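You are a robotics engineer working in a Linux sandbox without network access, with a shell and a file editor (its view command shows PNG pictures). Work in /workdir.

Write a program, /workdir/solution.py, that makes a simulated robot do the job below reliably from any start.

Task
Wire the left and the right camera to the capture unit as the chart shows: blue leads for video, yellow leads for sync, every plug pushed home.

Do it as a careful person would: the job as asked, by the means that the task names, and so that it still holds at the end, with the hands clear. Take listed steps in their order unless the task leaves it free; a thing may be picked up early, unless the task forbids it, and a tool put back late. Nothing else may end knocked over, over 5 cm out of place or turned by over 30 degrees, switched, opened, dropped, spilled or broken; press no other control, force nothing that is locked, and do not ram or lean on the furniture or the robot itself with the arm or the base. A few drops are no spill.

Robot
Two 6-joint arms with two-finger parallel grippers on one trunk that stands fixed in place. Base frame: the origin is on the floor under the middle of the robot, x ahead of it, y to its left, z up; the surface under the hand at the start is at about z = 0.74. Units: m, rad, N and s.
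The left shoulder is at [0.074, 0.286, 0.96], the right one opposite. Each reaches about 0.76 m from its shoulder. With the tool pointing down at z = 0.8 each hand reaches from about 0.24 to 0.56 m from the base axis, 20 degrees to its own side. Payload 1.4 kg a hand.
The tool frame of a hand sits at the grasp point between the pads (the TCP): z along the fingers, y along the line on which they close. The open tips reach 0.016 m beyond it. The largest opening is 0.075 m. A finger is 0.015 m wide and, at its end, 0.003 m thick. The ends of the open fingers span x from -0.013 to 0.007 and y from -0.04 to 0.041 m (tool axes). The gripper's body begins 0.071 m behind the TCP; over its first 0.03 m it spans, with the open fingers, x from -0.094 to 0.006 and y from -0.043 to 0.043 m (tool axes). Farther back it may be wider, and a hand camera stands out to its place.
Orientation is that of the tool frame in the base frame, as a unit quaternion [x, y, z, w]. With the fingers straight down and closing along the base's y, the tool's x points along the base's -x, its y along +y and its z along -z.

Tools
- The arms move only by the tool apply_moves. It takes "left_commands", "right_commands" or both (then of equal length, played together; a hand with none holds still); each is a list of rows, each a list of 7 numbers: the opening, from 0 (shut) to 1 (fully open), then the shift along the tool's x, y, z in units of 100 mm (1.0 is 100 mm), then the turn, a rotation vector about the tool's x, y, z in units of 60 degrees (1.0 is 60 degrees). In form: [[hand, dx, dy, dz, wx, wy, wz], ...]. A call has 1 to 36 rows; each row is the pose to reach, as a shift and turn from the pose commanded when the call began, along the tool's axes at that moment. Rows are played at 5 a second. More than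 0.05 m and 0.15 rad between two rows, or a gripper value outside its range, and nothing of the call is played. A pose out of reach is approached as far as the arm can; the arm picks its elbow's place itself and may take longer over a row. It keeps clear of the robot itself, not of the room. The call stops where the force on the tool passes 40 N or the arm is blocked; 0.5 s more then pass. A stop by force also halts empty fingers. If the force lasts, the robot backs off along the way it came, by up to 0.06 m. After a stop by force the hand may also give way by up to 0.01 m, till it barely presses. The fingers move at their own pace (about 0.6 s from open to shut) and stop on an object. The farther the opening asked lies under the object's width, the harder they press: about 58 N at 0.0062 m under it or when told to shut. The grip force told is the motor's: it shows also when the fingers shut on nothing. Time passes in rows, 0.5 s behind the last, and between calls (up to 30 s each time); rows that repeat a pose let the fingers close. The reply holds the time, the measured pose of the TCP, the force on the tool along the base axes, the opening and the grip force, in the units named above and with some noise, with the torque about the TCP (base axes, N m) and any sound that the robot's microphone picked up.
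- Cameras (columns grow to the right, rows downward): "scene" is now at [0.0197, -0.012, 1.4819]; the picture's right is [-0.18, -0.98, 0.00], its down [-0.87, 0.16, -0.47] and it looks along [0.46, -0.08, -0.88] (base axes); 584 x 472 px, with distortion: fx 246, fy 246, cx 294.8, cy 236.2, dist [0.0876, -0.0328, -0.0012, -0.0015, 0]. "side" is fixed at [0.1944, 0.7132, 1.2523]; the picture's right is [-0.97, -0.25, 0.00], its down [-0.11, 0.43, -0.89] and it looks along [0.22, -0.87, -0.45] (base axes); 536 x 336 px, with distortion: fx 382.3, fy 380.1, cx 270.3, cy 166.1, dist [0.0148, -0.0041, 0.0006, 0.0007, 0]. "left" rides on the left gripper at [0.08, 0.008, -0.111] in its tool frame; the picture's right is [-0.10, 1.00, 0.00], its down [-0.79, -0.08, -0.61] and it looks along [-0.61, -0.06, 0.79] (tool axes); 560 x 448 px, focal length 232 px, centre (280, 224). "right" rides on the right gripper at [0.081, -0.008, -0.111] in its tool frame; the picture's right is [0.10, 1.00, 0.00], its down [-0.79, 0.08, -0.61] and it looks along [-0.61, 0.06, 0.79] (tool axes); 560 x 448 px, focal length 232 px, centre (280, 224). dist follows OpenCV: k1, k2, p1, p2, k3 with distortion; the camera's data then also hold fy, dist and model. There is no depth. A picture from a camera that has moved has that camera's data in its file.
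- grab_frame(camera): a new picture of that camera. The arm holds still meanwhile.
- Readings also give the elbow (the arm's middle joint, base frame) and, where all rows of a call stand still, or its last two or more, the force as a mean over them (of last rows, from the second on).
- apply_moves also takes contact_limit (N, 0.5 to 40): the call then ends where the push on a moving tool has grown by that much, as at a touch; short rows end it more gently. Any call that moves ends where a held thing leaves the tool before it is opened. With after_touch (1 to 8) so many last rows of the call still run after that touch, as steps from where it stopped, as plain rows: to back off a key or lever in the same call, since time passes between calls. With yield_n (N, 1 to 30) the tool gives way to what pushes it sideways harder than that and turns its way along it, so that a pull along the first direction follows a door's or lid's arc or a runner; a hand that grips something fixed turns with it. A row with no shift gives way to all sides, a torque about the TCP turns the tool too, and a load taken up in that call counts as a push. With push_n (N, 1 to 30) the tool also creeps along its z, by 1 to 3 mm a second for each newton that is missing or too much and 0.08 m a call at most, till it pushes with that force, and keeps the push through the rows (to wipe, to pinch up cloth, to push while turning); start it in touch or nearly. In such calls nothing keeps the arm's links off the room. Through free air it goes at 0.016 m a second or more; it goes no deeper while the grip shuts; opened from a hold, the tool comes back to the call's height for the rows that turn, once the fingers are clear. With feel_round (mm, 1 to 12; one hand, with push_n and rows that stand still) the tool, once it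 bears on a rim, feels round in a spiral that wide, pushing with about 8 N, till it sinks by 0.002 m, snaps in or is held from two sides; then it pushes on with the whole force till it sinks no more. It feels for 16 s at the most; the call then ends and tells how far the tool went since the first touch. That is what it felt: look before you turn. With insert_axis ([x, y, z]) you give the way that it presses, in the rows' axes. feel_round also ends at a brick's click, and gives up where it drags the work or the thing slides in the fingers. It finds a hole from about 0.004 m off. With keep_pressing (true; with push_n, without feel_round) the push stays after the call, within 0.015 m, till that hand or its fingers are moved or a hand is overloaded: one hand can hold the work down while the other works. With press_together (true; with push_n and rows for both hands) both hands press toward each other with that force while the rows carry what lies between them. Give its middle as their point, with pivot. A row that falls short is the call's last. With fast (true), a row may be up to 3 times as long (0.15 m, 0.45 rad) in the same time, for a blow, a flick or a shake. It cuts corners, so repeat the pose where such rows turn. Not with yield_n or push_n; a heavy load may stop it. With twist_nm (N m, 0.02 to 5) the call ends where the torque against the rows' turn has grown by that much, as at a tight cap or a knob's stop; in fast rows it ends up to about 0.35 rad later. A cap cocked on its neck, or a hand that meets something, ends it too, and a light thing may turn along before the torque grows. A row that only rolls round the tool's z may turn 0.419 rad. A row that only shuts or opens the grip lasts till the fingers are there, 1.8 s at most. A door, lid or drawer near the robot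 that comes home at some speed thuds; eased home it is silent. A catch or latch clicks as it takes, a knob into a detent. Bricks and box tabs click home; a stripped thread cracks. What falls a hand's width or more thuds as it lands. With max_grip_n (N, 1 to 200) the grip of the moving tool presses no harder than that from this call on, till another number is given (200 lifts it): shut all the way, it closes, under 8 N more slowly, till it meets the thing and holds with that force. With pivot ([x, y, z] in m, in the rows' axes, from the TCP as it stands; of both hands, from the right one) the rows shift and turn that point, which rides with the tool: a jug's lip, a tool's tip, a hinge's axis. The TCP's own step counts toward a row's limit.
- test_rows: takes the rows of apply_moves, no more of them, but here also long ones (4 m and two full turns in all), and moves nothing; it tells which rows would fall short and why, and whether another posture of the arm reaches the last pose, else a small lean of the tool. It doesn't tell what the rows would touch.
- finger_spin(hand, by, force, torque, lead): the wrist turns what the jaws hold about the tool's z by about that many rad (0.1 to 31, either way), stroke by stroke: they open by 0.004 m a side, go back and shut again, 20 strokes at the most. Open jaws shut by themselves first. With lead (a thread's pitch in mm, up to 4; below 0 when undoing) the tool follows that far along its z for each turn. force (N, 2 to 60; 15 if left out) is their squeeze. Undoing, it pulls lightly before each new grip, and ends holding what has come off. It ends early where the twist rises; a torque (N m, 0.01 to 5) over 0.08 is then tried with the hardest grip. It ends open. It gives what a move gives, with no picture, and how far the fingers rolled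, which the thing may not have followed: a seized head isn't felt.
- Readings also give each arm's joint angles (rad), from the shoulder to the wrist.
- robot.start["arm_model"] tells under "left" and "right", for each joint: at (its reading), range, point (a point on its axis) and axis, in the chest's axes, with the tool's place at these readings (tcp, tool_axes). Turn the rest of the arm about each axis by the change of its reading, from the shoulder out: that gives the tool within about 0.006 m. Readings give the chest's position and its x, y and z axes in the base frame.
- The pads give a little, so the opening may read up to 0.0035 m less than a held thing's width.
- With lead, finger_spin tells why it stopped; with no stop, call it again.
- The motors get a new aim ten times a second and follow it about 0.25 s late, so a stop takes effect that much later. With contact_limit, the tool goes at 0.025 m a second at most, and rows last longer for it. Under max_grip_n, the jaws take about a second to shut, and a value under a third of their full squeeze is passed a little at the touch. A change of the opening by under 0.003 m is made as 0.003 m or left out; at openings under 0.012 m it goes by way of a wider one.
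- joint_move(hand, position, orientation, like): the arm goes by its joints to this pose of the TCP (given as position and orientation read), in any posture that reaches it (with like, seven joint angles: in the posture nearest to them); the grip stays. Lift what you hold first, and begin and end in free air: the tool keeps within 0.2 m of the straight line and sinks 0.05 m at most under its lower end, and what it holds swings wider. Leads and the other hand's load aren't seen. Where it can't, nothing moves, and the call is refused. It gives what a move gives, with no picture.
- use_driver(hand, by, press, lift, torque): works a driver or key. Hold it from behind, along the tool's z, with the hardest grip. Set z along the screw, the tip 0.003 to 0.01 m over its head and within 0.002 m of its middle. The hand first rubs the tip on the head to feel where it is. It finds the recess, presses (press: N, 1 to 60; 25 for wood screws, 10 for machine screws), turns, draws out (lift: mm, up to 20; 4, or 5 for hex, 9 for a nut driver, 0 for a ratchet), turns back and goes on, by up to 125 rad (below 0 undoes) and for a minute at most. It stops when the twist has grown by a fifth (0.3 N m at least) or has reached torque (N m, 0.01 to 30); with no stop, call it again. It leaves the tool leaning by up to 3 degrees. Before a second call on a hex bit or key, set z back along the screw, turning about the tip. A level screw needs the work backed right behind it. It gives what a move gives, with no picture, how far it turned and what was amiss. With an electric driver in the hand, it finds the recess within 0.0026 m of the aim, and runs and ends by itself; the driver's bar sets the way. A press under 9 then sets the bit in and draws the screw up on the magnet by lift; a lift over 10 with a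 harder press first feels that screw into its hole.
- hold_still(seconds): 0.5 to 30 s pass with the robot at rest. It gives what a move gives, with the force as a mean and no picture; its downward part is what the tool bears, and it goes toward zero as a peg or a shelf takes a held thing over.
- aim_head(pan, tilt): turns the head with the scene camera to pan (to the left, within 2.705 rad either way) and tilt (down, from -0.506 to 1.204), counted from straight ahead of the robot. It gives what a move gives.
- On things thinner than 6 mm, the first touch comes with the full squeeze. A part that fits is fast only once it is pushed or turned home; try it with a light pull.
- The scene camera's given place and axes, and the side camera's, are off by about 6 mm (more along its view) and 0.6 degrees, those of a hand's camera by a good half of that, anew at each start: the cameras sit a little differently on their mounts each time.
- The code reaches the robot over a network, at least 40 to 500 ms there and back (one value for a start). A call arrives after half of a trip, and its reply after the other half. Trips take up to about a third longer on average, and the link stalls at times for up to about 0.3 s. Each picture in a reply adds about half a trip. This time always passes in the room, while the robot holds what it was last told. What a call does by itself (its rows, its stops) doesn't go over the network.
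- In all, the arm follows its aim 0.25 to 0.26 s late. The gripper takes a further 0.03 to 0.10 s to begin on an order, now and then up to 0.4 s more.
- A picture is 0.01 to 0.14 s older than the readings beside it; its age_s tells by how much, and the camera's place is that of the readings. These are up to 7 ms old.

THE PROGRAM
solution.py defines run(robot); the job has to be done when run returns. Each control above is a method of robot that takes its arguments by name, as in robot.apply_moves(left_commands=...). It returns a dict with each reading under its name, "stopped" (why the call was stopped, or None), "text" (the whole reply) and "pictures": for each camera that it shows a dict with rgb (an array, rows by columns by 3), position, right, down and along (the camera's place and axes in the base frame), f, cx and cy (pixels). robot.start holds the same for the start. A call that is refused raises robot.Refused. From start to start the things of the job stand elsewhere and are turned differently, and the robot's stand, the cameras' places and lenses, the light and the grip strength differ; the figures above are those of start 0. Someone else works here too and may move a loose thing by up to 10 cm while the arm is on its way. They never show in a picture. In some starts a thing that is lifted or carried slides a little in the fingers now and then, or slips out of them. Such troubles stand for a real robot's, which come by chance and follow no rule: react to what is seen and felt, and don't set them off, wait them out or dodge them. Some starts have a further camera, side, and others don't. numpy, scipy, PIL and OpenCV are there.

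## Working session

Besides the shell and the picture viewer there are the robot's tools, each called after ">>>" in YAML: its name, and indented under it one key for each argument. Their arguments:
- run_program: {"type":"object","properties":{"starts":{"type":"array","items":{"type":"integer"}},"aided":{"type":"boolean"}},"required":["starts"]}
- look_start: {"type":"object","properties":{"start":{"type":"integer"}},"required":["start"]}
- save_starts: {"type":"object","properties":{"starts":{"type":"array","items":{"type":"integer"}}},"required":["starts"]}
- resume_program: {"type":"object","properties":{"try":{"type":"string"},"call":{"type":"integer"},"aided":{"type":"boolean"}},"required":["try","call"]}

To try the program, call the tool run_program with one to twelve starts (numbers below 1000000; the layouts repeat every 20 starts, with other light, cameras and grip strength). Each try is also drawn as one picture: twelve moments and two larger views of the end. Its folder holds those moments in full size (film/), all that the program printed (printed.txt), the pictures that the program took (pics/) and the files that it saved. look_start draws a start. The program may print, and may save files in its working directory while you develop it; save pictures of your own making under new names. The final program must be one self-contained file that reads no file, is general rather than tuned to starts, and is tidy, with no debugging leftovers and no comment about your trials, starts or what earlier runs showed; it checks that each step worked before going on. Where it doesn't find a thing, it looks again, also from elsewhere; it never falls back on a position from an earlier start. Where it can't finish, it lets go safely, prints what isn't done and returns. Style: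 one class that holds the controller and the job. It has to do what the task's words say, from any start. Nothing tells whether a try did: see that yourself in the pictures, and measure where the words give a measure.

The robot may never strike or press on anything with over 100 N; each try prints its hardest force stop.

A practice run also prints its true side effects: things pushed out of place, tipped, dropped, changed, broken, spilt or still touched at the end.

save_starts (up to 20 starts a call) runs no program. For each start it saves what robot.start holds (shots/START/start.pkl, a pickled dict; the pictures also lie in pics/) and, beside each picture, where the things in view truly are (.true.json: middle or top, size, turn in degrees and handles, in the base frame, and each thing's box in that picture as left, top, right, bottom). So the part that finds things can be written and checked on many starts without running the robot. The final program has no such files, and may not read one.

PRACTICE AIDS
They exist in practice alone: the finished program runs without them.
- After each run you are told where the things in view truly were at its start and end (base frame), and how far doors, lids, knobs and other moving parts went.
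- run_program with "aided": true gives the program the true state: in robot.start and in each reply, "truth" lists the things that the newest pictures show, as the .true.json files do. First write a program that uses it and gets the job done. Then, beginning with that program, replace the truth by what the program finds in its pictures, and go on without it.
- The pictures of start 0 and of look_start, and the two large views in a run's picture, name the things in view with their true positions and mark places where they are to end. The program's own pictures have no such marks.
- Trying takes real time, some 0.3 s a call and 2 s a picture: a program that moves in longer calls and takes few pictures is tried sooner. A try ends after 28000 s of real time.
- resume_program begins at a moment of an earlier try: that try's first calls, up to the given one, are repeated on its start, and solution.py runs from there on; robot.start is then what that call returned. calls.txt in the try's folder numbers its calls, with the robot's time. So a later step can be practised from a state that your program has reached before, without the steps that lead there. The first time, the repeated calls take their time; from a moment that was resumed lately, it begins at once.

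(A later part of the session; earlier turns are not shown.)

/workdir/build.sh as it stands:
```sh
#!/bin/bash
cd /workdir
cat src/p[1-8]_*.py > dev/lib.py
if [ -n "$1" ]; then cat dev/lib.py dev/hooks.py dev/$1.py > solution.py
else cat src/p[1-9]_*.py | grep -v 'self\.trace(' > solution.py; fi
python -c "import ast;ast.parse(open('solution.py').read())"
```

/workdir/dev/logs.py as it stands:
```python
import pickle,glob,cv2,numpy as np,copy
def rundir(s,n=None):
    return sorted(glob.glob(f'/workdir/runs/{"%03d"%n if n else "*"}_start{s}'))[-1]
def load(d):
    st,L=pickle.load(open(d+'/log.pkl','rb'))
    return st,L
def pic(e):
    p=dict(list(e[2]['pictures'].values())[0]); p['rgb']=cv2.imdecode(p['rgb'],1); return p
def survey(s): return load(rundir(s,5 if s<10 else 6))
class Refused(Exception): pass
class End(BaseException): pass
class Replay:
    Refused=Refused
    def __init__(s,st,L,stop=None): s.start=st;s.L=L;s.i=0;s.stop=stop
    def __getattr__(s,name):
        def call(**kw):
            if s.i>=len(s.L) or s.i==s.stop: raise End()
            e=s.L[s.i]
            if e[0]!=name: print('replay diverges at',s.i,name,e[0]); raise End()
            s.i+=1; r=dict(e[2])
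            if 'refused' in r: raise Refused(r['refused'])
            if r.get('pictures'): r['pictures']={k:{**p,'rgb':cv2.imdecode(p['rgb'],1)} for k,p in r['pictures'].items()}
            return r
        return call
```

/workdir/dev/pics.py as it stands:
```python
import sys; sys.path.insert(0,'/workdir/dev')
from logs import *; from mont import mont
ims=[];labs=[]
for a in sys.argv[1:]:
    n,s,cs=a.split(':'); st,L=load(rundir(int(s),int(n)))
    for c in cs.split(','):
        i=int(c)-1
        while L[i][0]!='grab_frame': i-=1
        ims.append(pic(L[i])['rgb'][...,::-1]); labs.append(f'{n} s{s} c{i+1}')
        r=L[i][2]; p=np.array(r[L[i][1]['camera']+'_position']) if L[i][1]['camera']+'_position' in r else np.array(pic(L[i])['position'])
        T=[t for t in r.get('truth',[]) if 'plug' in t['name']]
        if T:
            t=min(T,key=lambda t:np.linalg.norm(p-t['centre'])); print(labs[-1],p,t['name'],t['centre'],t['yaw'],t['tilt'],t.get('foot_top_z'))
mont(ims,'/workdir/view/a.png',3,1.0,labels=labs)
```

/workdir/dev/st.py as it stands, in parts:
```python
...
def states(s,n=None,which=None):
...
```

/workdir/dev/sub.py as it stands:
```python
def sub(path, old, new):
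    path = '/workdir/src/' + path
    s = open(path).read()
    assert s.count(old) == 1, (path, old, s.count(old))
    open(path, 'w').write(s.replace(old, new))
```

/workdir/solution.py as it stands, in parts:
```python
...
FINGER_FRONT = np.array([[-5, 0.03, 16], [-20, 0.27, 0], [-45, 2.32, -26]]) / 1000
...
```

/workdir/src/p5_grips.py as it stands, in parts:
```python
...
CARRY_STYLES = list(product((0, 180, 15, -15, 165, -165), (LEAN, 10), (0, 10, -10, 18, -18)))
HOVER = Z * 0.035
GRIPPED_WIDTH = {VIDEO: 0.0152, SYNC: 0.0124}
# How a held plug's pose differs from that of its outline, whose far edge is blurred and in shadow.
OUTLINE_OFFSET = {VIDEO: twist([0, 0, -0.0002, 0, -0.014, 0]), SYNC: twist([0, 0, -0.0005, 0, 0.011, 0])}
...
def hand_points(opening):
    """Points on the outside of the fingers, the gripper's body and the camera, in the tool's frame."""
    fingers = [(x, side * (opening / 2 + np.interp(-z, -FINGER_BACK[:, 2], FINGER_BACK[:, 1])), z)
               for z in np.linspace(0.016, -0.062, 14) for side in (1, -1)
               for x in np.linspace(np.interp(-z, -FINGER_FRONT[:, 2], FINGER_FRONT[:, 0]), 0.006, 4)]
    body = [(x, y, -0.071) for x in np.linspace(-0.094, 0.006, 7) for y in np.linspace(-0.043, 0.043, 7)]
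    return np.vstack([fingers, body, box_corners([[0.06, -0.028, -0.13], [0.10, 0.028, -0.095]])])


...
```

View /workdir/view/a.png

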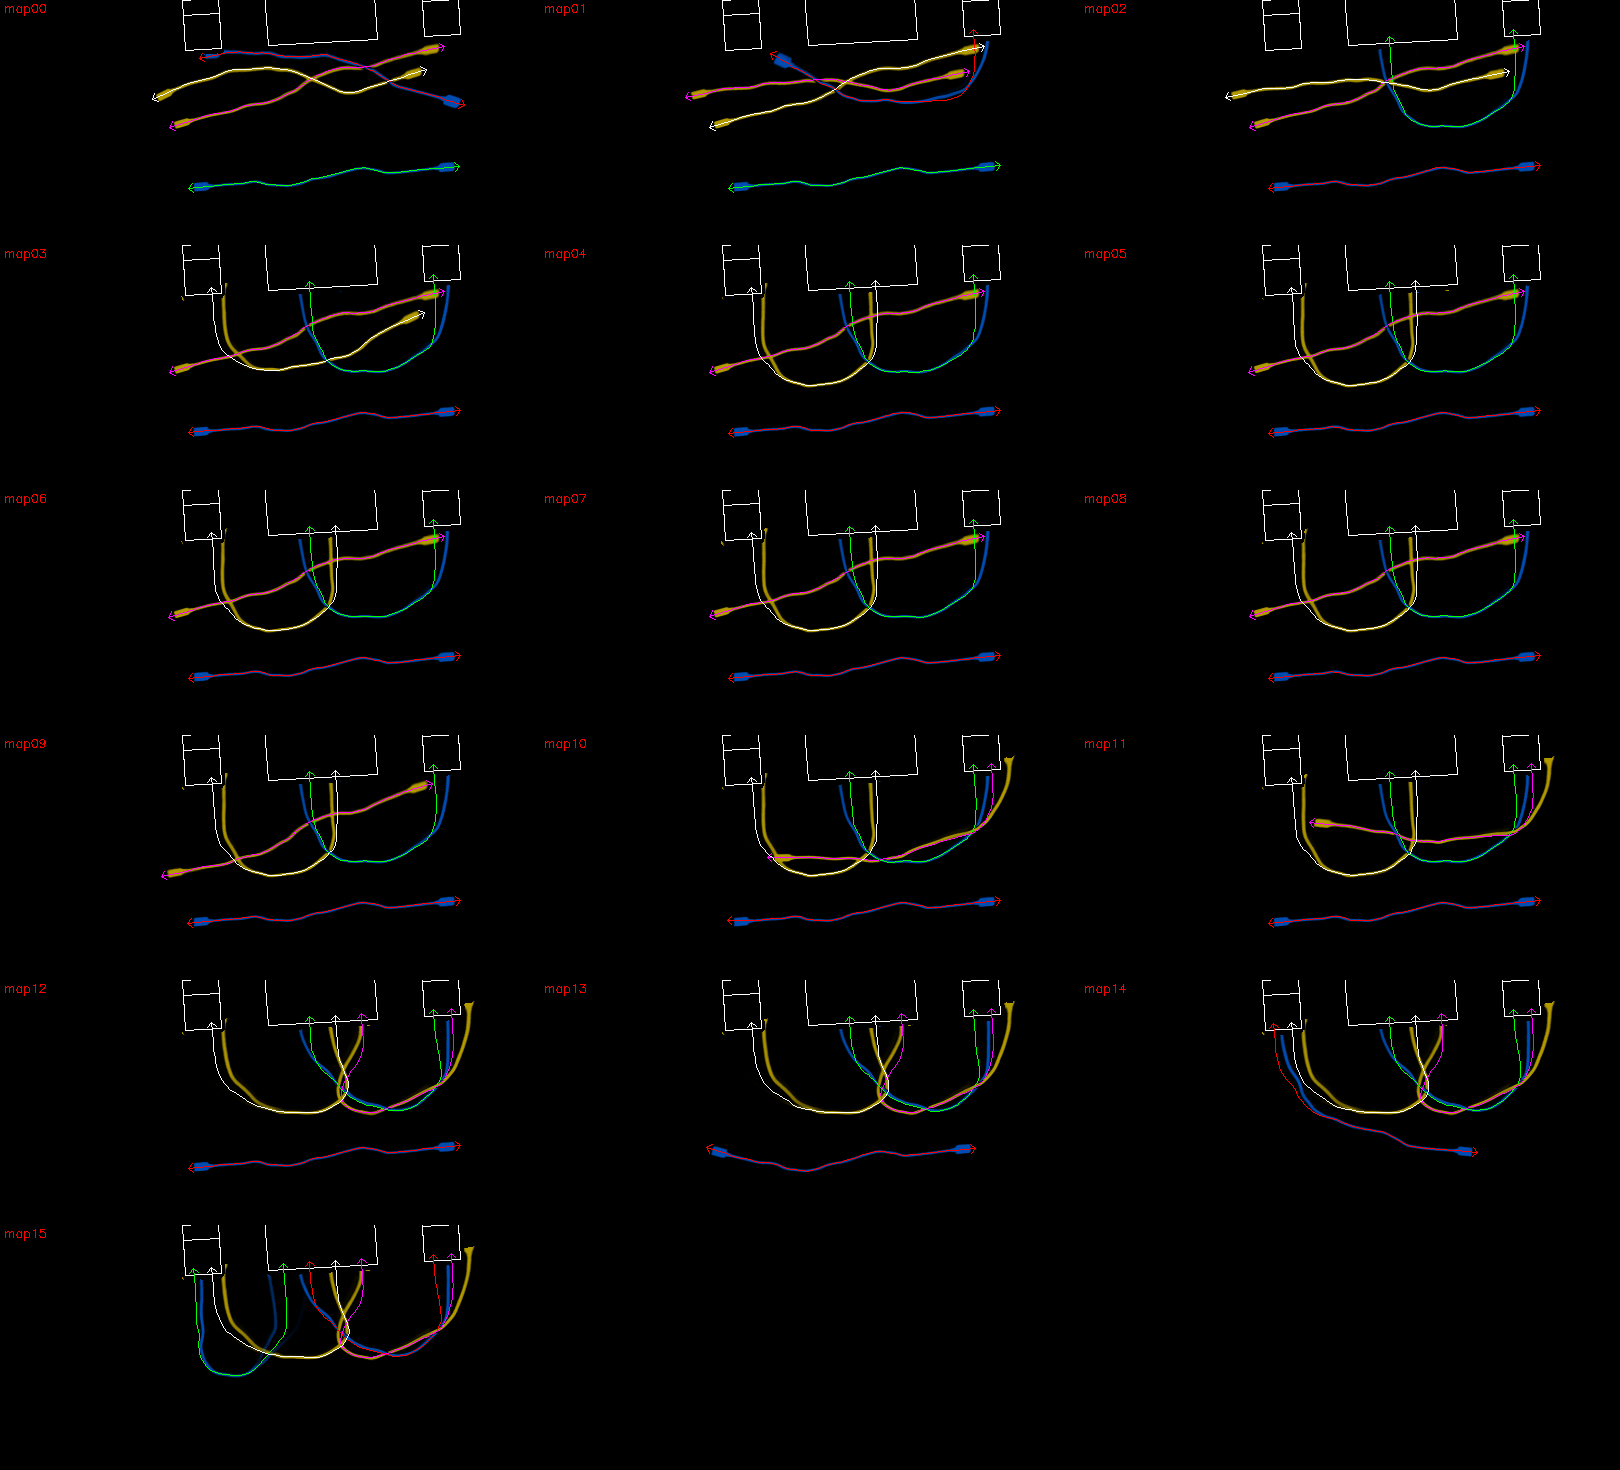

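```bash
cd /workdir && awk '$1>=147 && $1<=216' runs/028_start37/trace.txt | cut -c1-150; cd dev; python - <<'E'
from logs import *
st,L=load(rundir(37,28))
for i in (177,178,179,180,213,214):
    n,k,r=L[i]
    if n=='apply_moves': print(i+1,r['right_position'],r['right_contact_force'],r['stopped'])
S=pickle.load(open(rundir(37,28)+'/states.pkl','rb'));print(S[0]['rig'])
E
python pics.py 28:37:179,214,156; grep -h " touch " ../runs/028_*/trace.txt | python -c "
import sys,re,numpy as np
A=[list(map(float,re.search(r'\[(.*?)\]',l).group(1).split()))[2] for l in sys.stdin]; print(len(A),np.percentile(A,[0,5,25,50,75,95,100]))"
```

```text
147 SURVEY 4 0 c11 byinf pp | 0 c13 byinf SS | 1 c22 by48 pp | 1 c14 by48 SS [-0.8 -0.1 -0.6 -0.3]
147 PLUG IN 1.55 ('unit', 'right', 1) right (0, 35, 0) 0.0284 [387.7 187.3 747. ] 108.0
152 hover 50 1.0 [  5.9   0.4   0.1  -2.1  27.6 -12.5]
153 touch 0.003 [ -3.5  -8.6   1.5 -24.9  22.2  -1.4] [-6.6 -8.1  5.5]
154 down 21 0.913 [-0.8  0.8 -1.7  0.8 -2.2 38.2] [-5.4  6.8  1.4]
156 touch 0.003 [ 2.7  0.5  1.6  6.8 -3.3 -3.3] [-5.5 -6.5  1.8]
157 down 34 0.8095 [  7.2  -2.9   0.4  -6.3 -69.3 -10.8] [ 3.7 -3.7  1.7]
159 touch 0.003 [-2.6 -3.5 -2.8 -2.9 17.7 -6.1] [2.5 3.8 5.9]
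160 touch 0.006 [ 1.7  2.3 -1.1 12.2 -4.9 -2. ] [-7.1 -7.9  1.4]
161 down 31 0.8857 [  1.6   1.3  -0.7   0.7  -9.4 -17.5] [ 2.  -5.6 -1.1]
162 SETBACK the fingers do not land beside the plug
174 SURVEY 5 0 c10 byinf pp | 0 c13 byinf SS | 1 c25 by40 pp | 1 c14 by40 SS [-0.7 -0.1 -0.5 -0.5]
174 SHIFT 1.97 ('camera', 'right', 1) right 5 (0, 10, 0) 0.022 [ 542.9 -337.7  747. ] -78.0 [-69.9 -55.8   0.    0.   -0.   -0. ]
178 cable 0.9549 -0.001
179 touch 0.003 [  2.4   0.8  20.7  -1.3 -11.4   1.1] [-4.3  3.5 15.8]
180 SETBACK the fingers came down on something
191 SURVEY 6 0 c10 byinf pp | 0 c12 byinf SS | 1 c24 by42 pp | 1 c14 by42 SS [-0.4 -0.1 -0.6 -0.4]
191 PLUG IN 1.99 ('unit', 'right', 1) right (10, 35, 0) 0.0308 [387.7 189.3 747. ] 108.0
196 hover 31 0.9394 [ 12.2   0.7  -2.4  14.4 276.1 111.4]
197 touch 0.003 [  4.1   1.    2.6  14.  -10.4  -1.2] [-4.3 -5.5  2. ]
198 down 20 0.5128 [ -2.8   2.9  -0.7  -0.8 -85.1 -11.3] [ 8.2 -3.   2.7]
198 SETBACK a pose is out of the right arm's reach
209 SURVEY 7 0 c11 byinf pp | 0 c13 byinf SS | 1 c22 by44 pp | 1 c14 by44 SS [-0.5  0.1 -0.6 -0.3]
209 SHIFT 2.13 ('camera', 'right', 1) right 7 (0, 10, 0) 0.022 [ 542.9 -337.7  747. ] -78.0 [-69.9 -55.8   0.    0.   -0.   -0. ]
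213 cable 0.9462 -0.001
214 touch 0.003 [-0.1 -1.  12.8 -4.9 -4.   1.2] [-3.9  2.3 11. ]
215 SETBACK the fingers came down on something
179 [0.504, -0.2704, 0.7769] [-4.3, 3.5, 15.8] None
180 [0.5041, -0.2702, 0.7783] [-4.2, 2.7, 12.2] None
181 [0.504, -0.2696, 0.7797] [-1.9, 0.9, 4.0] None
214 [0.4979, -0.2568, 0.7691] [-3.9, 2.3, 11.0] None
215 [0.498, -0.2567, 0.77] [-1.2, 1.2, 9.6] None
[[ 0.99831394 -0.05804541  0.          0.5541895 ]
 [ 0.05804541  0.99831394  0.         -0.10704784]
 [ 0.          0.          1.          0.74      ]
 [ 0.          0.          0.          1.        ]]
28 s37 c178 [ 0.477  -0.175   0.8743] sync plug [0.523, -0.136, 0.795] -90.0 90 [0.787, 0.803]
28 s37 c213 [ 0.4736 -0.1601  0.8724] sync plug [0.523, -0.136, 0.795] -90.0 90 [0.787, 0.803]
28 s37 c154 [0.4143 0.0444 0.8085] sync plug [0.523, 0.112, 0.8] -90.0 90 [0.793, 0.807]
131 [-2.8  -1.25  0.5   1.6   2.45  3.6  20.7 ]
```

View /workdir/view/a.png

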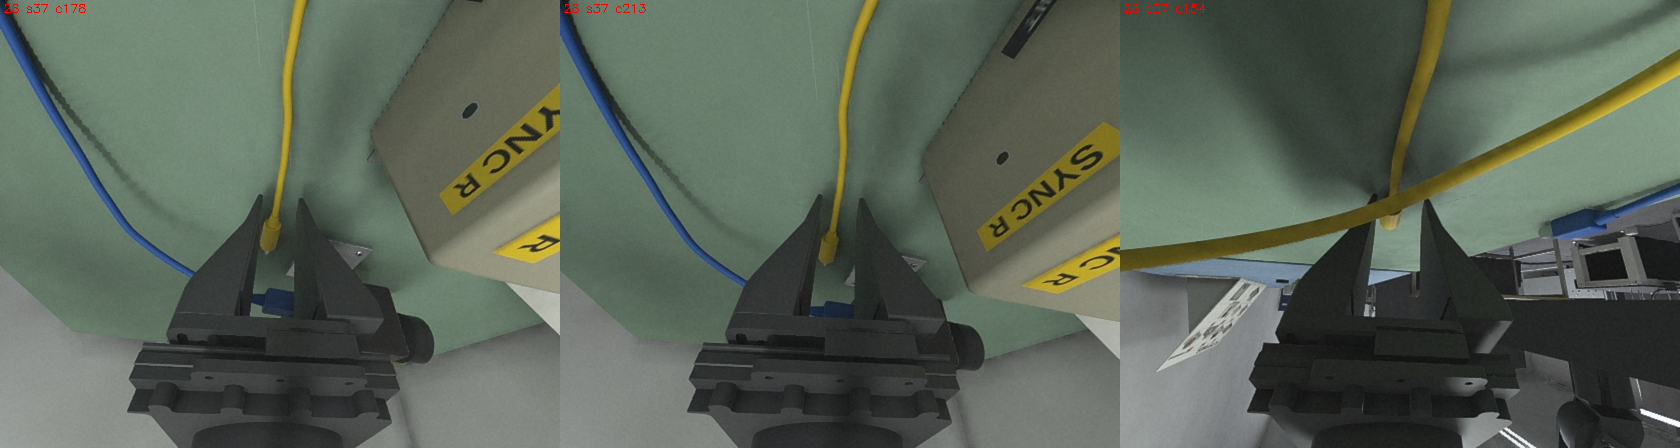

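```bash
cd /workdir/dev && python - <<'E'
from sub import sub
sub('p5_grips.py','''               for x in np.linspace(np.interp(-z, -FINGER_FRONT[:, 2], FINGER_FRONT[:, 0]), 0.006, 4)]''',
'''               for x in np.linspace(np.polyval(FRONT_SLANT, z), 0.006, 8)]''')
sub('p5_grips.py','''HOVER = Z * 0.035
''','''HOVER = Z * 0.035
FRONT_SLANT = np.polyfit(FINGER_FRONT[:, 2], FINGER_FRONT[:, 0], 1)     # a finger widens all the way to its root
''')
E
cd .. && ./build.sh && awk 'length>120{print FILENAME": "FNR": "length}' solution.py; cat > /tmp/unused.py <<'E'
import ast,re,collections
src=open('/workdir/solution.py').read(); T=ast.parse(src)
names=collections.Counter(re.findall(r'\b\w+\b',src))
for n in ast.walk(T):
    if isinstance(n,ast.FunctionDef):
        if names[n.name]<2 and n.name not in('run','__init__'): print('unused def',n.name)
        st=collections.Counter(); ld=collections.Counter()
        for m in ast.walk(n):
            if isinstance(m,ast.Name): (st if isinstance(m.ctx,ast.Store) else ld)[m.id]+=1
        for a in n.args.args: st[a.arg]+=1
        for k in st:
            if not ld[k] and k not in('_','self'): print('unused local',n.name,k)
for n in T.body:
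    if isinstance(n,ast.Assign):
        for m in ast.walk(n.targets[0]):
            if isinstance(m,ast.Name) and names[m.id]<2: print('unused const',m.id)
for a in set(re.findall(r'\b(\w+)=',src)):
    if names[a]<2: print('kw once',a)
E
python /tmp/unused.py; grep -n -iE "start [0-9]|trial|run [0-9]|earlier|debug|open\(|pickle|truth" solution.py; wc -l solution.py
```

```text
solution.py: 434: 126
solution.py: 435: 124
solution.py: 707: 123
solution.py: 1103: 121
solution.py: 1404: 121
solution.py: 1413: 125
solution.py: 1431: 123
solution.py: 1433: 131
solution.py: 1454: 121
unused const NOT_GREEN
kw once initial
kw once return_index
kw once distance_upper_bound
kw once repeat
kw once like
kw once indexing
kw once endpoint
kw once returnPoints
kw once orientation
kw once keepdims
kw once reverse
1539 solution.py
```

```bash
cd /workdir && cat build.sh && wc -l src/*.py solution.py && awk 'length>120 {print FILENAME": "FNR": "length}' src/p*.py && python /tmp/unused.py
```

```text
#!/bin/bash
cd /workdir
cat src/p[1-8]_*.py > dev/lib.py
if [ -n "$1" ]; then cat dev/lib.py dev/hooks.py dev/$1.py > solution.py
else cat src/p[1-9]_*.py | grep -v 'self\.trace(' > solution.py; fi
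python -c "import ast;ast.parse(open('solution.py').read())"
   229 src/p1_geometry.py
   251 src/p2_vision.py
   143 src/p3_leads.py
   126 src/p4_trace.py
    86 src/p5_grips.py
   268 src/p6_motion.py
   269 src/p7_handling.py
   179 src/p8_plan.py
     4 src/p9_run.py
  1539 solution.py
  3094 total
src/p2_vision.py: 205: 126
src/p2_vision.py: 206: 124
src/p4_trace.py: 84: 123
src/p6_motion.py: 268: 121
src/p7_handling.py: 161: 141
src/p7_handling.py: 212: 138
src/p8_plan.py: 44: 121
src/p8_plan.py: 53: 125
src/p8_plan.py: 71: 123
src/p8_plan.py: 73: 131
src/p8_plan.py: 94: 121
src/p8_plan.py: 138: 173
src/p8_plan.py: 150: 214
unused const NOT_GREEN
kw once reverse
kw once repeat
kw once returnPoints
kw once endpoint
kw once keepdims
kw once like
kw once initial
kw once distance_upper_bound
kw once orientation
kw once return_index
kw once indexing
```

```bash
cd /workdir && cat src/p1_geometry.py src/p2_vision.py
```

```text
"""Wire a stereo pair of cameras to its capture unit with four patch leads.

All seeing is done with the two hand cameras. The rig (unit and cameras) is the
reference: every picture that shows it also calibrates the arm that took it.
The joints are soft and sticky, so moves and pushes are planned joint by joint.
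"""
from contextlib import suppress
from itertools import islice, product
from types import SimpleNamespace as Record

import cv2
import numpy as np
from scipy.spatial import cKDTree

X, Y, Z = np.eye(3)
HANDS = ("left", "right")
SIDE = {"left": 1, "right": -1}
TABLE = 0.74
FULL_OPENING = 0.075


# ---------------------------------------------------------------- geometry

def rotation(vector):
    return cv2.Rodrigues(np.asarray(vector, float))[0]


def rotation_vector(matrix):
    axis = np.array([matrix[2, 1] - matrix[1, 2], matrix[0, 2] - matrix[2, 0],
                     matrix[1, 0] - matrix[0, 1]]) / 2
    sine = np.linalg.norm(axis)
    return axis * np.arctan2(sine, (np.trace(matrix) - 1) / 2) / max(sine, 1e-12)


def frame(place=(0, 0, 0), axes=np.eye(3)):
    pose = np.eye(4)
    pose[:3, :3], pose[:3, 3] = axes, place
    return pose


def squared_up(axes):
    u, _, vt = np.linalg.svd(axes)
    return u @ vt


def quaternion_axes(quaternion):
    vector, w = np.array(quaternion[:3], float), quaternion[3]
    sine = np.linalg.norm(vector)
    return rotation(vector * 2 * np.arctan2(sine, w) / max(sine, 1e-12))


def twist(step):
    """The pose that a small shift and rotation vector lead to."""
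    return frame(step[:3], rotation(step[3:]))


def untwist(pose):
    return np.r_[pose[:3, 3], rotation_vector(pose[:3, :3])]


def inverse(pose):
    return frame(-pose[:3, :3].T @ pose[:3, 3], pose[:3, :3].T)


def carry(pose, points):
    return np.asarray(points) @ pose[:3, :3].T + pose[:3, 3]


def shifted(pose, shift):
    return frame(pose[:3, 3] + shift, pose[:3, :3])


def pose_gap(start, end):
    """Shift and rotation vector from one pose to another, in the outer axes."""
    return np.r_[end[:3, 3] - start[:3, 3], rotation_vector(end[:3, :3] @ start[:3, :3].T)]


def heading(pose):
    return np.arctan2(pose[1, 0], pose[0, 0])


def wrapped(angle):
    return (angle + np.pi) % (2 * np.pi) - np.pi


def level_pose(place, yaw):
    return frame(place, rotation(Z * yaw))


def hand_pose(place, yaw, lean):
    """A tool pose whose fingers point down, leaning forward toward yaw."""
    return frame(place, rotation(Z * yaw) @ rotation(-Y * lean) @ np.diag([-1.0, 1.0, -1.0]))


def hand_yaw(pose):
    return np.arctan2(-pose[0, 1], pose[1, 1])


def spread(shift, degrees):
    """Covariance of a pose from its uncertainty in metres and in degrees."""
    return np.diag(np.r_[np.ones(3) * shift, np.radians(np.ones(3) * degrees)] ** 2)


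# ---------------------------------------------------------------- one arm

MOVING_JOINTS = [0, 1, 3, 4, 5, 6]
STIFFNESS = np.array([80.0, 80.0, 80.0, 10.0, 10.0, 10.0])   # N m / rad
STICTION = np.array([5, 21, 17, 19, 16, 12]) / 1000          # rad that a joint trails its aim
BACKLASH = np.array([3.0, 1.5, 0.0, 0.0, 3.0, 1.7]) / 1000
# What is calibrated: joint zeros, sag, the arm's base and the camera's mount.
CALIBRATION_SPREAD = np.r_[[0.035] * 6, [0.04] * 3, 0.02, 0.02, 0.008, 0.02, 0.02, 0.05,
                           [0.0015] * 3, [0.006] * 3]
MODEL_NOISE = spread(0.0004, 0.12)


def nominal_mount(hand):
    along = np.array([-0.6092, -0.0595 * SIDE[hand], 0.7908])
    right = np.array([-0.0975 * SIDE[hand], 0.9952, 0.0])
    return frame((0.080, 0.008 * SIDE[hand], -0.111),
                 squared_up(np.column_stack([right, np.cross(along, right), along])))


def new_arm(start, hand):
    model = start["arm_model"][hand]
    chest = np.array(start["chest position"])
    axes = np.array(model["axis"])[MOVING_JOINTS]
    zero = np.array(model["at"])[MOVING_JOINTS]
    tool = frame(model["tcp"] + chest, squared_up(np.array(model["tool_axes"]).T))
    return Record(
        hand=hand, zero=zero, tool=tool, limits=np.array(model["range"])[MOVING_JOINTS],
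        points=np.array(model["point"])[MOVING_JOINTS] + chest, axes=axes / np.linalg.norm(axes, axis=1)[:, None],
        mount=nominal_mount(hand),
        calibration=np.zeros(len(CALIBRATION_SPREAD)), covariance=np.diag(CALIBRATION_SPREAD ** 2),
        sightings=[], trim=np.eye(4), q=zero.copy(), aim=zero.copy(), slack=np.zeros(6),
        trail=np.array([-STICTION, STICTION]), opening=1.0, width=FULL_OPENING, force=np.zeros(3),
        gains=np.ones(3))


def forward(arm, q):
    """The tool's pose by the motors, and its Jacobian."""
    pose, axes, points = np.eye(4), np.empty((6, 3)), np.empty((6, 3))
    for i, angle in enumerate(q - arm.zero):
        axes[i], points[i] = pose[:3, :3] @ arm.axes[i], carry(pose, arm.points[i])
        turn = rotation(arm.axes[i] * angle)
        pose = pose @ frame(arm.points[i] - turn @ arm.points[i], turn)
    pose = pose @ arm.tool
    return pose, np.vstack([np.cross(axes, pose[:3, 3] - points).T, axes.T])


def modelled_camera(arm, q, calibration):
    """Where the hand's camera is at these angles of the links."""
    q = q + calibration[:6]
    q[1:4] += calibration[6:9] * forward(arm, q)[1][2, 1:4]
    base = frame(arm.points[0]) @ twist(calibration[9:15]) @ frame(-arm.points[0])
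    return base @ forward(arm, q)[0] @ arm.mount @ twist(calibration[15:])


def true_camera(arm, q=None):
    """The model's camera, trimmed by the newest picture. The links lag the motors by the gears' slack."""
    return modelled_camera(arm, arm.q - arm.slack if q is None else q, arm.calibration) @ arm.trim


def true_tool(arm, q=None):
    return true_camera(arm, q) @ inverse(arm.mount)


def true_jacobian(arm):
    q = arm.q - arm.slack
    return np.column_stack([pose_gap(true_tool(arm, q), true_tool(arm, q + 1e-5 * unit)) / 1e-5 for unit in np.eye(6)])


def solve_joints(arm, pose, q=None):
    """Joint angles, near q if given, that truly give this tool pose, or None."""
    if q is None:
        toward, sense = pose[:3, 3] - arm.points[0], arm.axes[0, 2]
        bearing = np.arctan2(toward[1], toward[0])
        q = [sense * bearing, 0.6, 1.6, 0.6, np.pi / 2, sense * wrapped(bearing - hand_yaw(pose))]
    q = np.array(q)
    for _ in range(25):
        error = pose_gap(true_tool(arm, q), pose)
        if np.abs(error).max() < 3e-5:
            return q
        jacobian = forward(arm, q)[1]
        step = np.linalg.solve(jacobian.T @ jacobian + 1e-5 * np.eye(6), jacobian.T @ error)
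        q += step / max(1.0, np.abs(step).max() / 0.4)
    return None


def joint_margin(arm, q):
    """How far the nearest joint is from its limit, or the elbow from being straight."""
    if q is None:
        return -1.0
    return min((q - arm.limits[:, 0]).min(), (arm.limits[:, 1] - q).min(), q[2] - 0.45)


def note_joints(arm, q, pose):
    """Take up a reading of the motors, refined with the more finely read pose of the tool."""
    reckoned, jacobian = forward(arm, q)
    weighted = jacobian.T / np.r_[[0.00015] * 3, [0.001] * 3] ** 2
    q = q + np.linalg.solve(weighted @ jacobian + np.eye(6) / 0.0008 ** 2, weighted @ pose_gap(reckoned, pose))
    arm.slack, arm.q = np.clip(arm.slack + q - arm.q, -BACKLASH, BACKLASH), q


def calibration_jacobian(arm, q):
    back = inverse(modelled_camera(arm, q, arm.calibration))
    return np.array([untwist(back @ modelled_camera(arm, q, arm.calibration + 1e-5 * unit)) / 1e-5
                     for unit in np.eye(len(arm.calibration))]).T


def camera_covariance(arm):
    jacobian = calibration_jacobian(arm, arm.q - arm.slack)
    return jacobian @ arm.covariance @ jacobian.T + MODEL_NOISE


def calibrate(arm, camera, information):
    """Fit the arm's model to all places at which its camera was seen to be, this one included."""
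    q = arm.q - arm.slack
    weight = information - information @ np.linalg.solve(np.linalg.inv(MODEL_NOISE) + information, information)
    arm.sightings.append(Record(q=q, camera=camera, weight=weight, jacobian=calibration_jacobian(arm, q)))
    for tolerance in (1e9, 60.0, 20.0, 20.0):
        normal = np.diag(CALIBRATION_SPREAD ** -2)
        pull = -normal @ arm.calibration
        for seen in arm.sightings:
            error = untwist(inverse(modelled_camera(arm, seen.q, arm.calibration)) @ seen.camera)
            weighted = seen.jacobian.T @ seen.weight / (1 + error @ seen.weight @ error / tolerance)
            normal, pull = normal + weighted @ seen.jacobian, pull + weighted @ error
        arm.covariance = np.linalg.inv(normal)
        arm.calibration = arm.calibration + arm.covariance @ pull
    arm.trim = inverse(modelled_camera(arm, q, arm.calibration)) @ camera

# ---------------------------------------------------------------- pictures

BLUE, YELLOW, LIGHT, DARK, NOT_GREEN, THIN_LINE = range(6)
CHANNELS = np.array([[-1, 0, 1], [0.5, 0.5, -1], [1 / 3] * 3, [-1 / 3] * 3, [0.5, -1, 0.5], [1 / 3] * 3], np.float32)
TABLE_COLOUR = np.array([105, 121, 106])
FINGER_TIP = np.array([0.006, 0.0, 0.016])    # the fingers' rear corner, lowest when the hand leans
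# A finger's outer rear edge and its inner front edge: x, y beyond half the opening, z.
FINGER_BACK = np.array([[6, 2.77, 16.44], [6, 4.14, 9], [6, 7.62, -10.48], [6, 23.57, -48.75], [6, 23.73, -60]]) / 1000
FINGER_FRONT = np.array([[-5, 0.03, 16], [-20, 0.27, 0], [-45, 2.32, -26]]) / 1000


def new_view(picture, gains=1.0):
    rgb = np.asarray(picture["rgb"], np.float32)[..., :3] * np.float32(gains)
    return Record(rgb=rgb, f=picture["f"], centre=np.array([picture["cx"], picture["cy"]]) - 0.5,
                  channels=np.ascontiguousarray(np.vstack(np.moveaxis(rgb @ CHANNELS.T, 2, 0))),
                  size=np.array(rgb.shape[1::-1]), hidden=np.zeros(rgb.shape[:2], np.uint8), pose=None)


def project(view, points):
    """Pixels of points given in the camera's frame."""
    return points[..., :2] / np.maximum(points[..., 2:], 1e-3) * view.f + view.centre


def pixels(view, points):
    return project(view, carry(inverse(view.pose), points))


def sample(image, uv, interpolation=cv2.INTER_LINEAR):
    uv = np.clip(uv, -10, 30000).astype(np.float32)
    return cv2.remap(image, uv[..., 0], uv[..., 1], interpolation)


def in_sight(view, uv, border=5):
    inside = ((uv >= border) & (uv < view.size - 1 - border)).all(-1)
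    spot = np.where(inside[..., None], uv, 0).round().astype(int)
    return inside & (view.hidden[spot[..., 1], spot[..., 0]] == 0)


def colour_gains(view):
    """Gains that give the table its usual green, and so undo the camera's colour cast."""
    uv = pixels(view, np.stack(np.meshgrid(np.arange(0.24, 0.5, 0.01), np.arange(-0.45, 0.45, 0.01), [TABLE]), -1))
    columns, rows = uv[in_sight(view, uv)].astype(int).T
    return TABLE_COLOUR / np.median(view.rgb[rows, columns], axis=0)


def fill_hull(mask, uv):
    hull = cv2.convexHull(np.clip(uv * 16, -1e5, 1e5).astype(np.int32))
    cv2.fillConvexPoly(mask, hull, 1, shift=4)


def finger_line(line, side, width):
    return (line + Y * width / 2) * [1, side, 1]


def gripper_mask(view, mount, width):
    mask = np.zeros_like(view.hidden)
    parts = [[(x, y, z) for x in (0.004, -0.09) for y in (-0.044, 0.044) for z in (-0.066, -0.09)],
             [(x, y, z) for x in (-0.015, -0.07) for y in (-0.033, 0.033) for z in (-0.08, -0.17)]]
    for side in (1, -1):
        back, front = finger_line(FINGER_BACK, side, width), finger_line(FINGER_FRONT, side, width)
        inner = finger_line(FINGER_BACK * [1, 0, 1], side, width)
        parts += [[*back[:3], *inner[:3], *front[:2]], [*back[2:], *inner[2:], *front[1:]],
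                  finger_line(np.array([(x, y, z) for x in (0.007, -0.05) for y in (-width / 2, 0.026)
                                        for z in (-0.059, -0.066)]), side, width)]
    for part in parts:
        fill_hull(mask, project(view, carry(inverse(mount), part)))
    return mask


def grown(mask, radius):
    return cv2.dilate(mask, cv2.getStructuringElement(cv2.MORPH_ELLIPSE, (2 * radius + 1,) * 2))


def find_edges(view, uv, normals, channel, reach):
    """How far along each normal the picture's edge lies, and whether there is one."""
    steps = np.arange(-reach - 2.5, reach + 2.51, 0.25)
    profile = 0
    for aside in (-0.7, 0, 0.7):
        spots = uv[:, None] + steps[:, None] * normals[:, None] + aside * normals[:, None, ::-1] * [-1, 1]
        spots = np.clip(spots, 1, view.size - 3)
        spots[..., 1] += view.size[1] * channel[:, None]
        profile = profile + sample(view.channels, spots, cv2.INTER_CUBIC) / 3
    k = np.arange(-10, 11) * 0.25
    step_kernel = k * np.exp(-k ** 2)
    line_kernel = (1 - 2 * k ** 2) * np.exp(-k ** 2)
    windows = np.lib.stride_tricks.sliding_window_view(profile, len(k), axis=1)
    answer = np.where(channel[:, None] == THIN_LINE, windows @ (2 * line_kernel / np.abs(line_kernel).sum()),
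                      windows @ (2 * step_kernel / np.abs(step_kernel).sum()))
    steps = steps[11:-11]
    before, middle, after = answer[:, :-2], answer[:, 1:-1], answer[:, 2:]
    peaks = (middle >= before) & (middle > after)
    best = np.arange(len(uv)), (peaks * middle * np.exp(-0.5 * (steps / reach) ** 2)).argmax(1)
    a, b, c = before[best], middle[best], after[best]
    return steps[best[1]] + 0.125 * (a - c) / np.minimum(a - 2 * b + c, -1e-6), peaks[best] & (b > 5)


def fit_outline(view, outline, guess, covariance, reaches, start=np.zeros(6)):
    """Move a model, posed in the camera's frame, onto the picture's edges.

    outline(pose) gives its edge points, their inward normals in the picture and their channels.
    """
    prior, step = np.linalg.inv(covariance), start.copy()
    fit = Record(pose=guess, step=step, information=np.zeros((6, 6)), hits=0, share=0.0)
    for reach in reaches:
        pose = guess @ twist(step)
        points, normals, channel = outline(pose)
        seen = carry(pose, points)
        uv = project(view, seen)
        keep = in_sight(view, uv) & (seen[:, 2] > 0.02)
        if keep.sum() < 8:
            return fit
        points, normals, channel, seen, uv = points[keep], normals[keep], channel[keep], seen[keep], uv[keep]
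        offset, found = find_edges(view, uv, normals, channel, reach)
        pull = np.c_[normals, -(normals * seen[:, :2]).sum(1) / seen[:, 2]] * view.f / seen[:, 2:] @ pose[:3, :3]
        jacobian = np.c_[pull, np.cross(points, pull)]
        change = np.zeros(6)
        for tolerance in reach * np.array([1.0, 0.5, 0.3, 0.2, 0.2]):
            weighted = jacobian.T * found / (1 + ((offset - jacobian @ change) / tolerance) ** 2) / 0.5 ** 2
            change = np.linalg.solve(weighted @ jacobian + prior, weighted @ offset - prior @ step)
        step = untwist(twist(step) @ twist(change))
    good = found & (np.abs(offset - jacobian @ change) < 0.6)
    return Record(pose=guess @ twist(step), step=step, information=weighted @ jacobian,
                  hits=int(good.sum()), share=float(good.mean()))


def edge(start, end, inward, facing, channel, count):
    """Rows of point, direction, inward direction, the face's normal and channel."""
    start, end = np.array(start, float), np.array(end, float)
    points = start + ((np.arange(count) + 0.5) / count)[:, None] * (end - start)
    rest = np.r_[(end - start) / np.linalg.norm(end - start), inward, facing, channel]
    return np.hstack([points, np.tile(rest, (count, 1))])


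def rectangle(middle, up, half_width, half_height, channel, long_count, short_count):
    wide, high, facing = Y * half_width, up * half_height, np.cross(up, Y)
    return np.vstack([rows for s in (1, -1) for rows in (
        edge(middle + s * high - 0.85 * wide, middle + s * high + 0.85 * wide, -s * up, facing, channel, long_count),
        edge(middle + s * wide - 0.7 * high, middle + s * wide + 0.7 * high, -s * Y, facing, channel, short_count))])


def circle(middle, radius, channel):
    out = np.array([np.cos(a) * Y + np.sin(a) * Z for a in np.arange(8) * np.pi / 4])
    return np.hstack([middle + radius * out, np.cross(X, out), -out, np.tile(np.r_[-X, channel], (8, 1))])


def edges_outline(view, edges, placed=np.eye(4)):
    """The outline, for fit_outline, of a table of edges that is placed in the fitted frame."""
    points = carry(placed, edges[:, :3])
    along, inward, facing = (edges[:, k:k + 3] @ placed[:3, :3].T for k in (3, 6, 9))
    channel = edges[:, 12].astype(int)

    def outline(pose):
        sight = inverse(pose)[:3, 3] - points
        front = (sight * facing).sum(1) / np.linalg.norm(sight, axis=1) > np.where(channel >= DARK, 0.05, 0.25)
        uv, ahead, inside = (project(view, carry(pose, points + 1e-4 * way)) for way in (0, along, inward))
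        normals = (ahead - uv)[:, ::-1] * [-1, 1]
        normals *= (np.sign((normals * (inside - uv)).sum(1)) / (np.linalg.norm(normals, axis=1) + 1e-12))[:, None]
        return points[front], normals[front], channel[front]
    return outline


def finger_edges(width):
    rows = []
    for side in (1, -1):
        back, front = finger_line(FINGER_BACK, side, width), finger_line(FINGER_FRONT, side, width)
        rows += [edge(a, b, -side * Y, X, DARK, n) for a, b, n in zip(back, back[1:], (4, 6, 20, 10))]
        rows += [edge(a, b, side * Y, X, DARK, 10) for a, b in zip(front, front[1:])]
        rows.append(edge(back[0] - side * 0.0004 * Y, back[0] - side * 0.0012 * Y, -Z, X, DARK, 5))
    return np.vstack(rows)


# ---------------------------------------------------------------- the rig
# Its frame lies on the table under the middle of the unit's face; x points into the sockets.

VIDEO, SYNC = BLUE, YELLOW
KIND_NAME = {VIDEO: "video", SYNC: "sync"}
UNIT_HEIGHT, CAMERA_HEIGHT, CAMERA_OFFSET = 0.055, 0.060, 0.240


def socket_place(device, hand, kind):
    """The socket for one camera's video or sync, on that camera or on the unit."""
    if device == "unit":
        return np.array([0, (0.052 if kind == VIDEO else -0.052) + 0.026 * SIDE[hand], UNIT_HEIGHT])
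    return np.array([0, CAMERA_OFFSET * SIDE[hand] + (0.018 if kind == VIDEO else -0.018), CAMERA_HEIGHT])


def rig_edges():
    rows = [rectangle(Z * (UNIT_HEIGHT - 0.037), Z, 0.055, 0.0055, DARK, 20, 3)]
    for hand in HANDS:
        for kind in (VIDEO, SYNC):
            unit, camera = socket_place("unit", hand, kind), socket_place("camera", hand, kind)
            rows += [rectangle(unit + Z * 0.021, Z, 0.021, 0.005, kind, 10, 3),
                     rectangle(unit + [0.01856, 0, 0.03545], X, 0.0232, 0.0087, kind, 8, 3),
                     rectangle(camera + Z * 0.0201, Z, 0.01475, 0.0052, kind, 8, 3)]
            if kind == VIDEO:
                rows += [rectangle(unit, Z, 0.00655, 0.0045, DARK, 4, 3),
                         rectangle(camera, Z, 0.0068, 0.0049, THIN_LINE, 4, 3)]
            else:
                rows += [circle(unit, 0.0021, DARK), circle(camera, 0.0025, THIN_LINE)]
        middle = np.array([0, CAMERA_OFFSET * SIDE[hand], CAMERA_HEIGHT])
        rows += [rectangle(middle + [0.0305, 0, 0.0306], X, 0.02825, 0.0116, LIGHT, 10, 5),
                 edge(middle + [0.001, -0.031, -0.0189], middle + [0.001, 0.031, -0.0189], Z, -X, DARK, 14)]
        for s in (1, -1):
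            rows += [edge(middle + [0.002, s * 0.0357, -0.015], middle + [0.002, s * 0.0357, 0.026], -s * Y, -s * Y, DARK, 8),
                     edge(middle + [0.004, s * 0.0357, -0.0189], middle + [0.062, s * 0.0357, -0.0189], Z, s * Y, DARK, 10)]
    return np.vstack(rows)


RIG_EDGES = rig_edges()


def colour_maps(view, blur):
    """How blue and how yellow each pixel is, whatever its brightness."""
    rgb = cv2.GaussianBlur(view.rgb, (0, 0), blur)
    red, green, blue = np.moveaxis(rgb / (rgb.sum(2, keepdims=True) + 45), 2, 0)
    return blue - (red + green) / 2, np.minimum(red, green) - blue


def rig_guesses(view, tilt, count):
    """Places of the rig at which its coloured labels best match the picture, if the camera is off by this tilt."""
    blue, yellow = colour_maps(view, 1.2)
    tint = np.clip(blue, 0, 0.12) - np.clip(yellow - 0.05, 0, 0.12)
    tint = np.where(view.hidden, 0, tint).astype(np.float32)
    marks, weights = [], []
    for hand in HANDS:
        for kind in (VIDEO, SYNC):
            unit, camera = socket_place("unit", hand, kind), socket_place("camera", hand, kind)
            sign = 1 if kind == VIDEO else -1
            for aside in (-Y, Y):
                marks += [unit + Z * 0.021 + 0.014 * aside, unit + [0.0186, 0, 0.035] + 0.014 * aside,
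                          unit + 0.014 * aside, unit + [0.045, 0, 0.035] + 0.014 * aside]
                weights += [sign, sign, -sign, -sign]
            marks += [camera + Z * 0.02, camera]
            weights += [sign, -sign]
    xs, ys = np.arange(0.38, 0.72, 0.005), np.arange(-0.3, 0.3, 0.006)
    grid = np.stack(np.meshgrid(xs, ys, [TABLE], indexing="ij"), -1).reshape(-1, 3)
    tilted = frame(view.pose[:3, 3], rotation(tilt)) @ frame(-view.pose[:3, 3])
    guesses = []
    for yaw in np.radians(np.arange(-24, 25, 3)):
        spots = carry(tilted, grid[:, None] + np.array(marks) @ rotation(Z * yaw).T)
        score = sample(tint, pixels(view, spots)) @ weights
        guesses.append((score.max(), tilted @ level_pose(grid[score.argmax()], yaw)))
    return [pose for _, pose in sorted(guesses, key=lambda guess: -guess[0])[:count]]


def fit_rig(view, rig, covariance, reaches, start=np.zeros(6)):
    """The fit's step is what the rig seems to have moved about the camera."""
    return fit_outline(view, edges_outline(view, RIG_EDGES, inverse(view.pose) @ rig), np.eye(4),
                       covariance, reaches, start)
```

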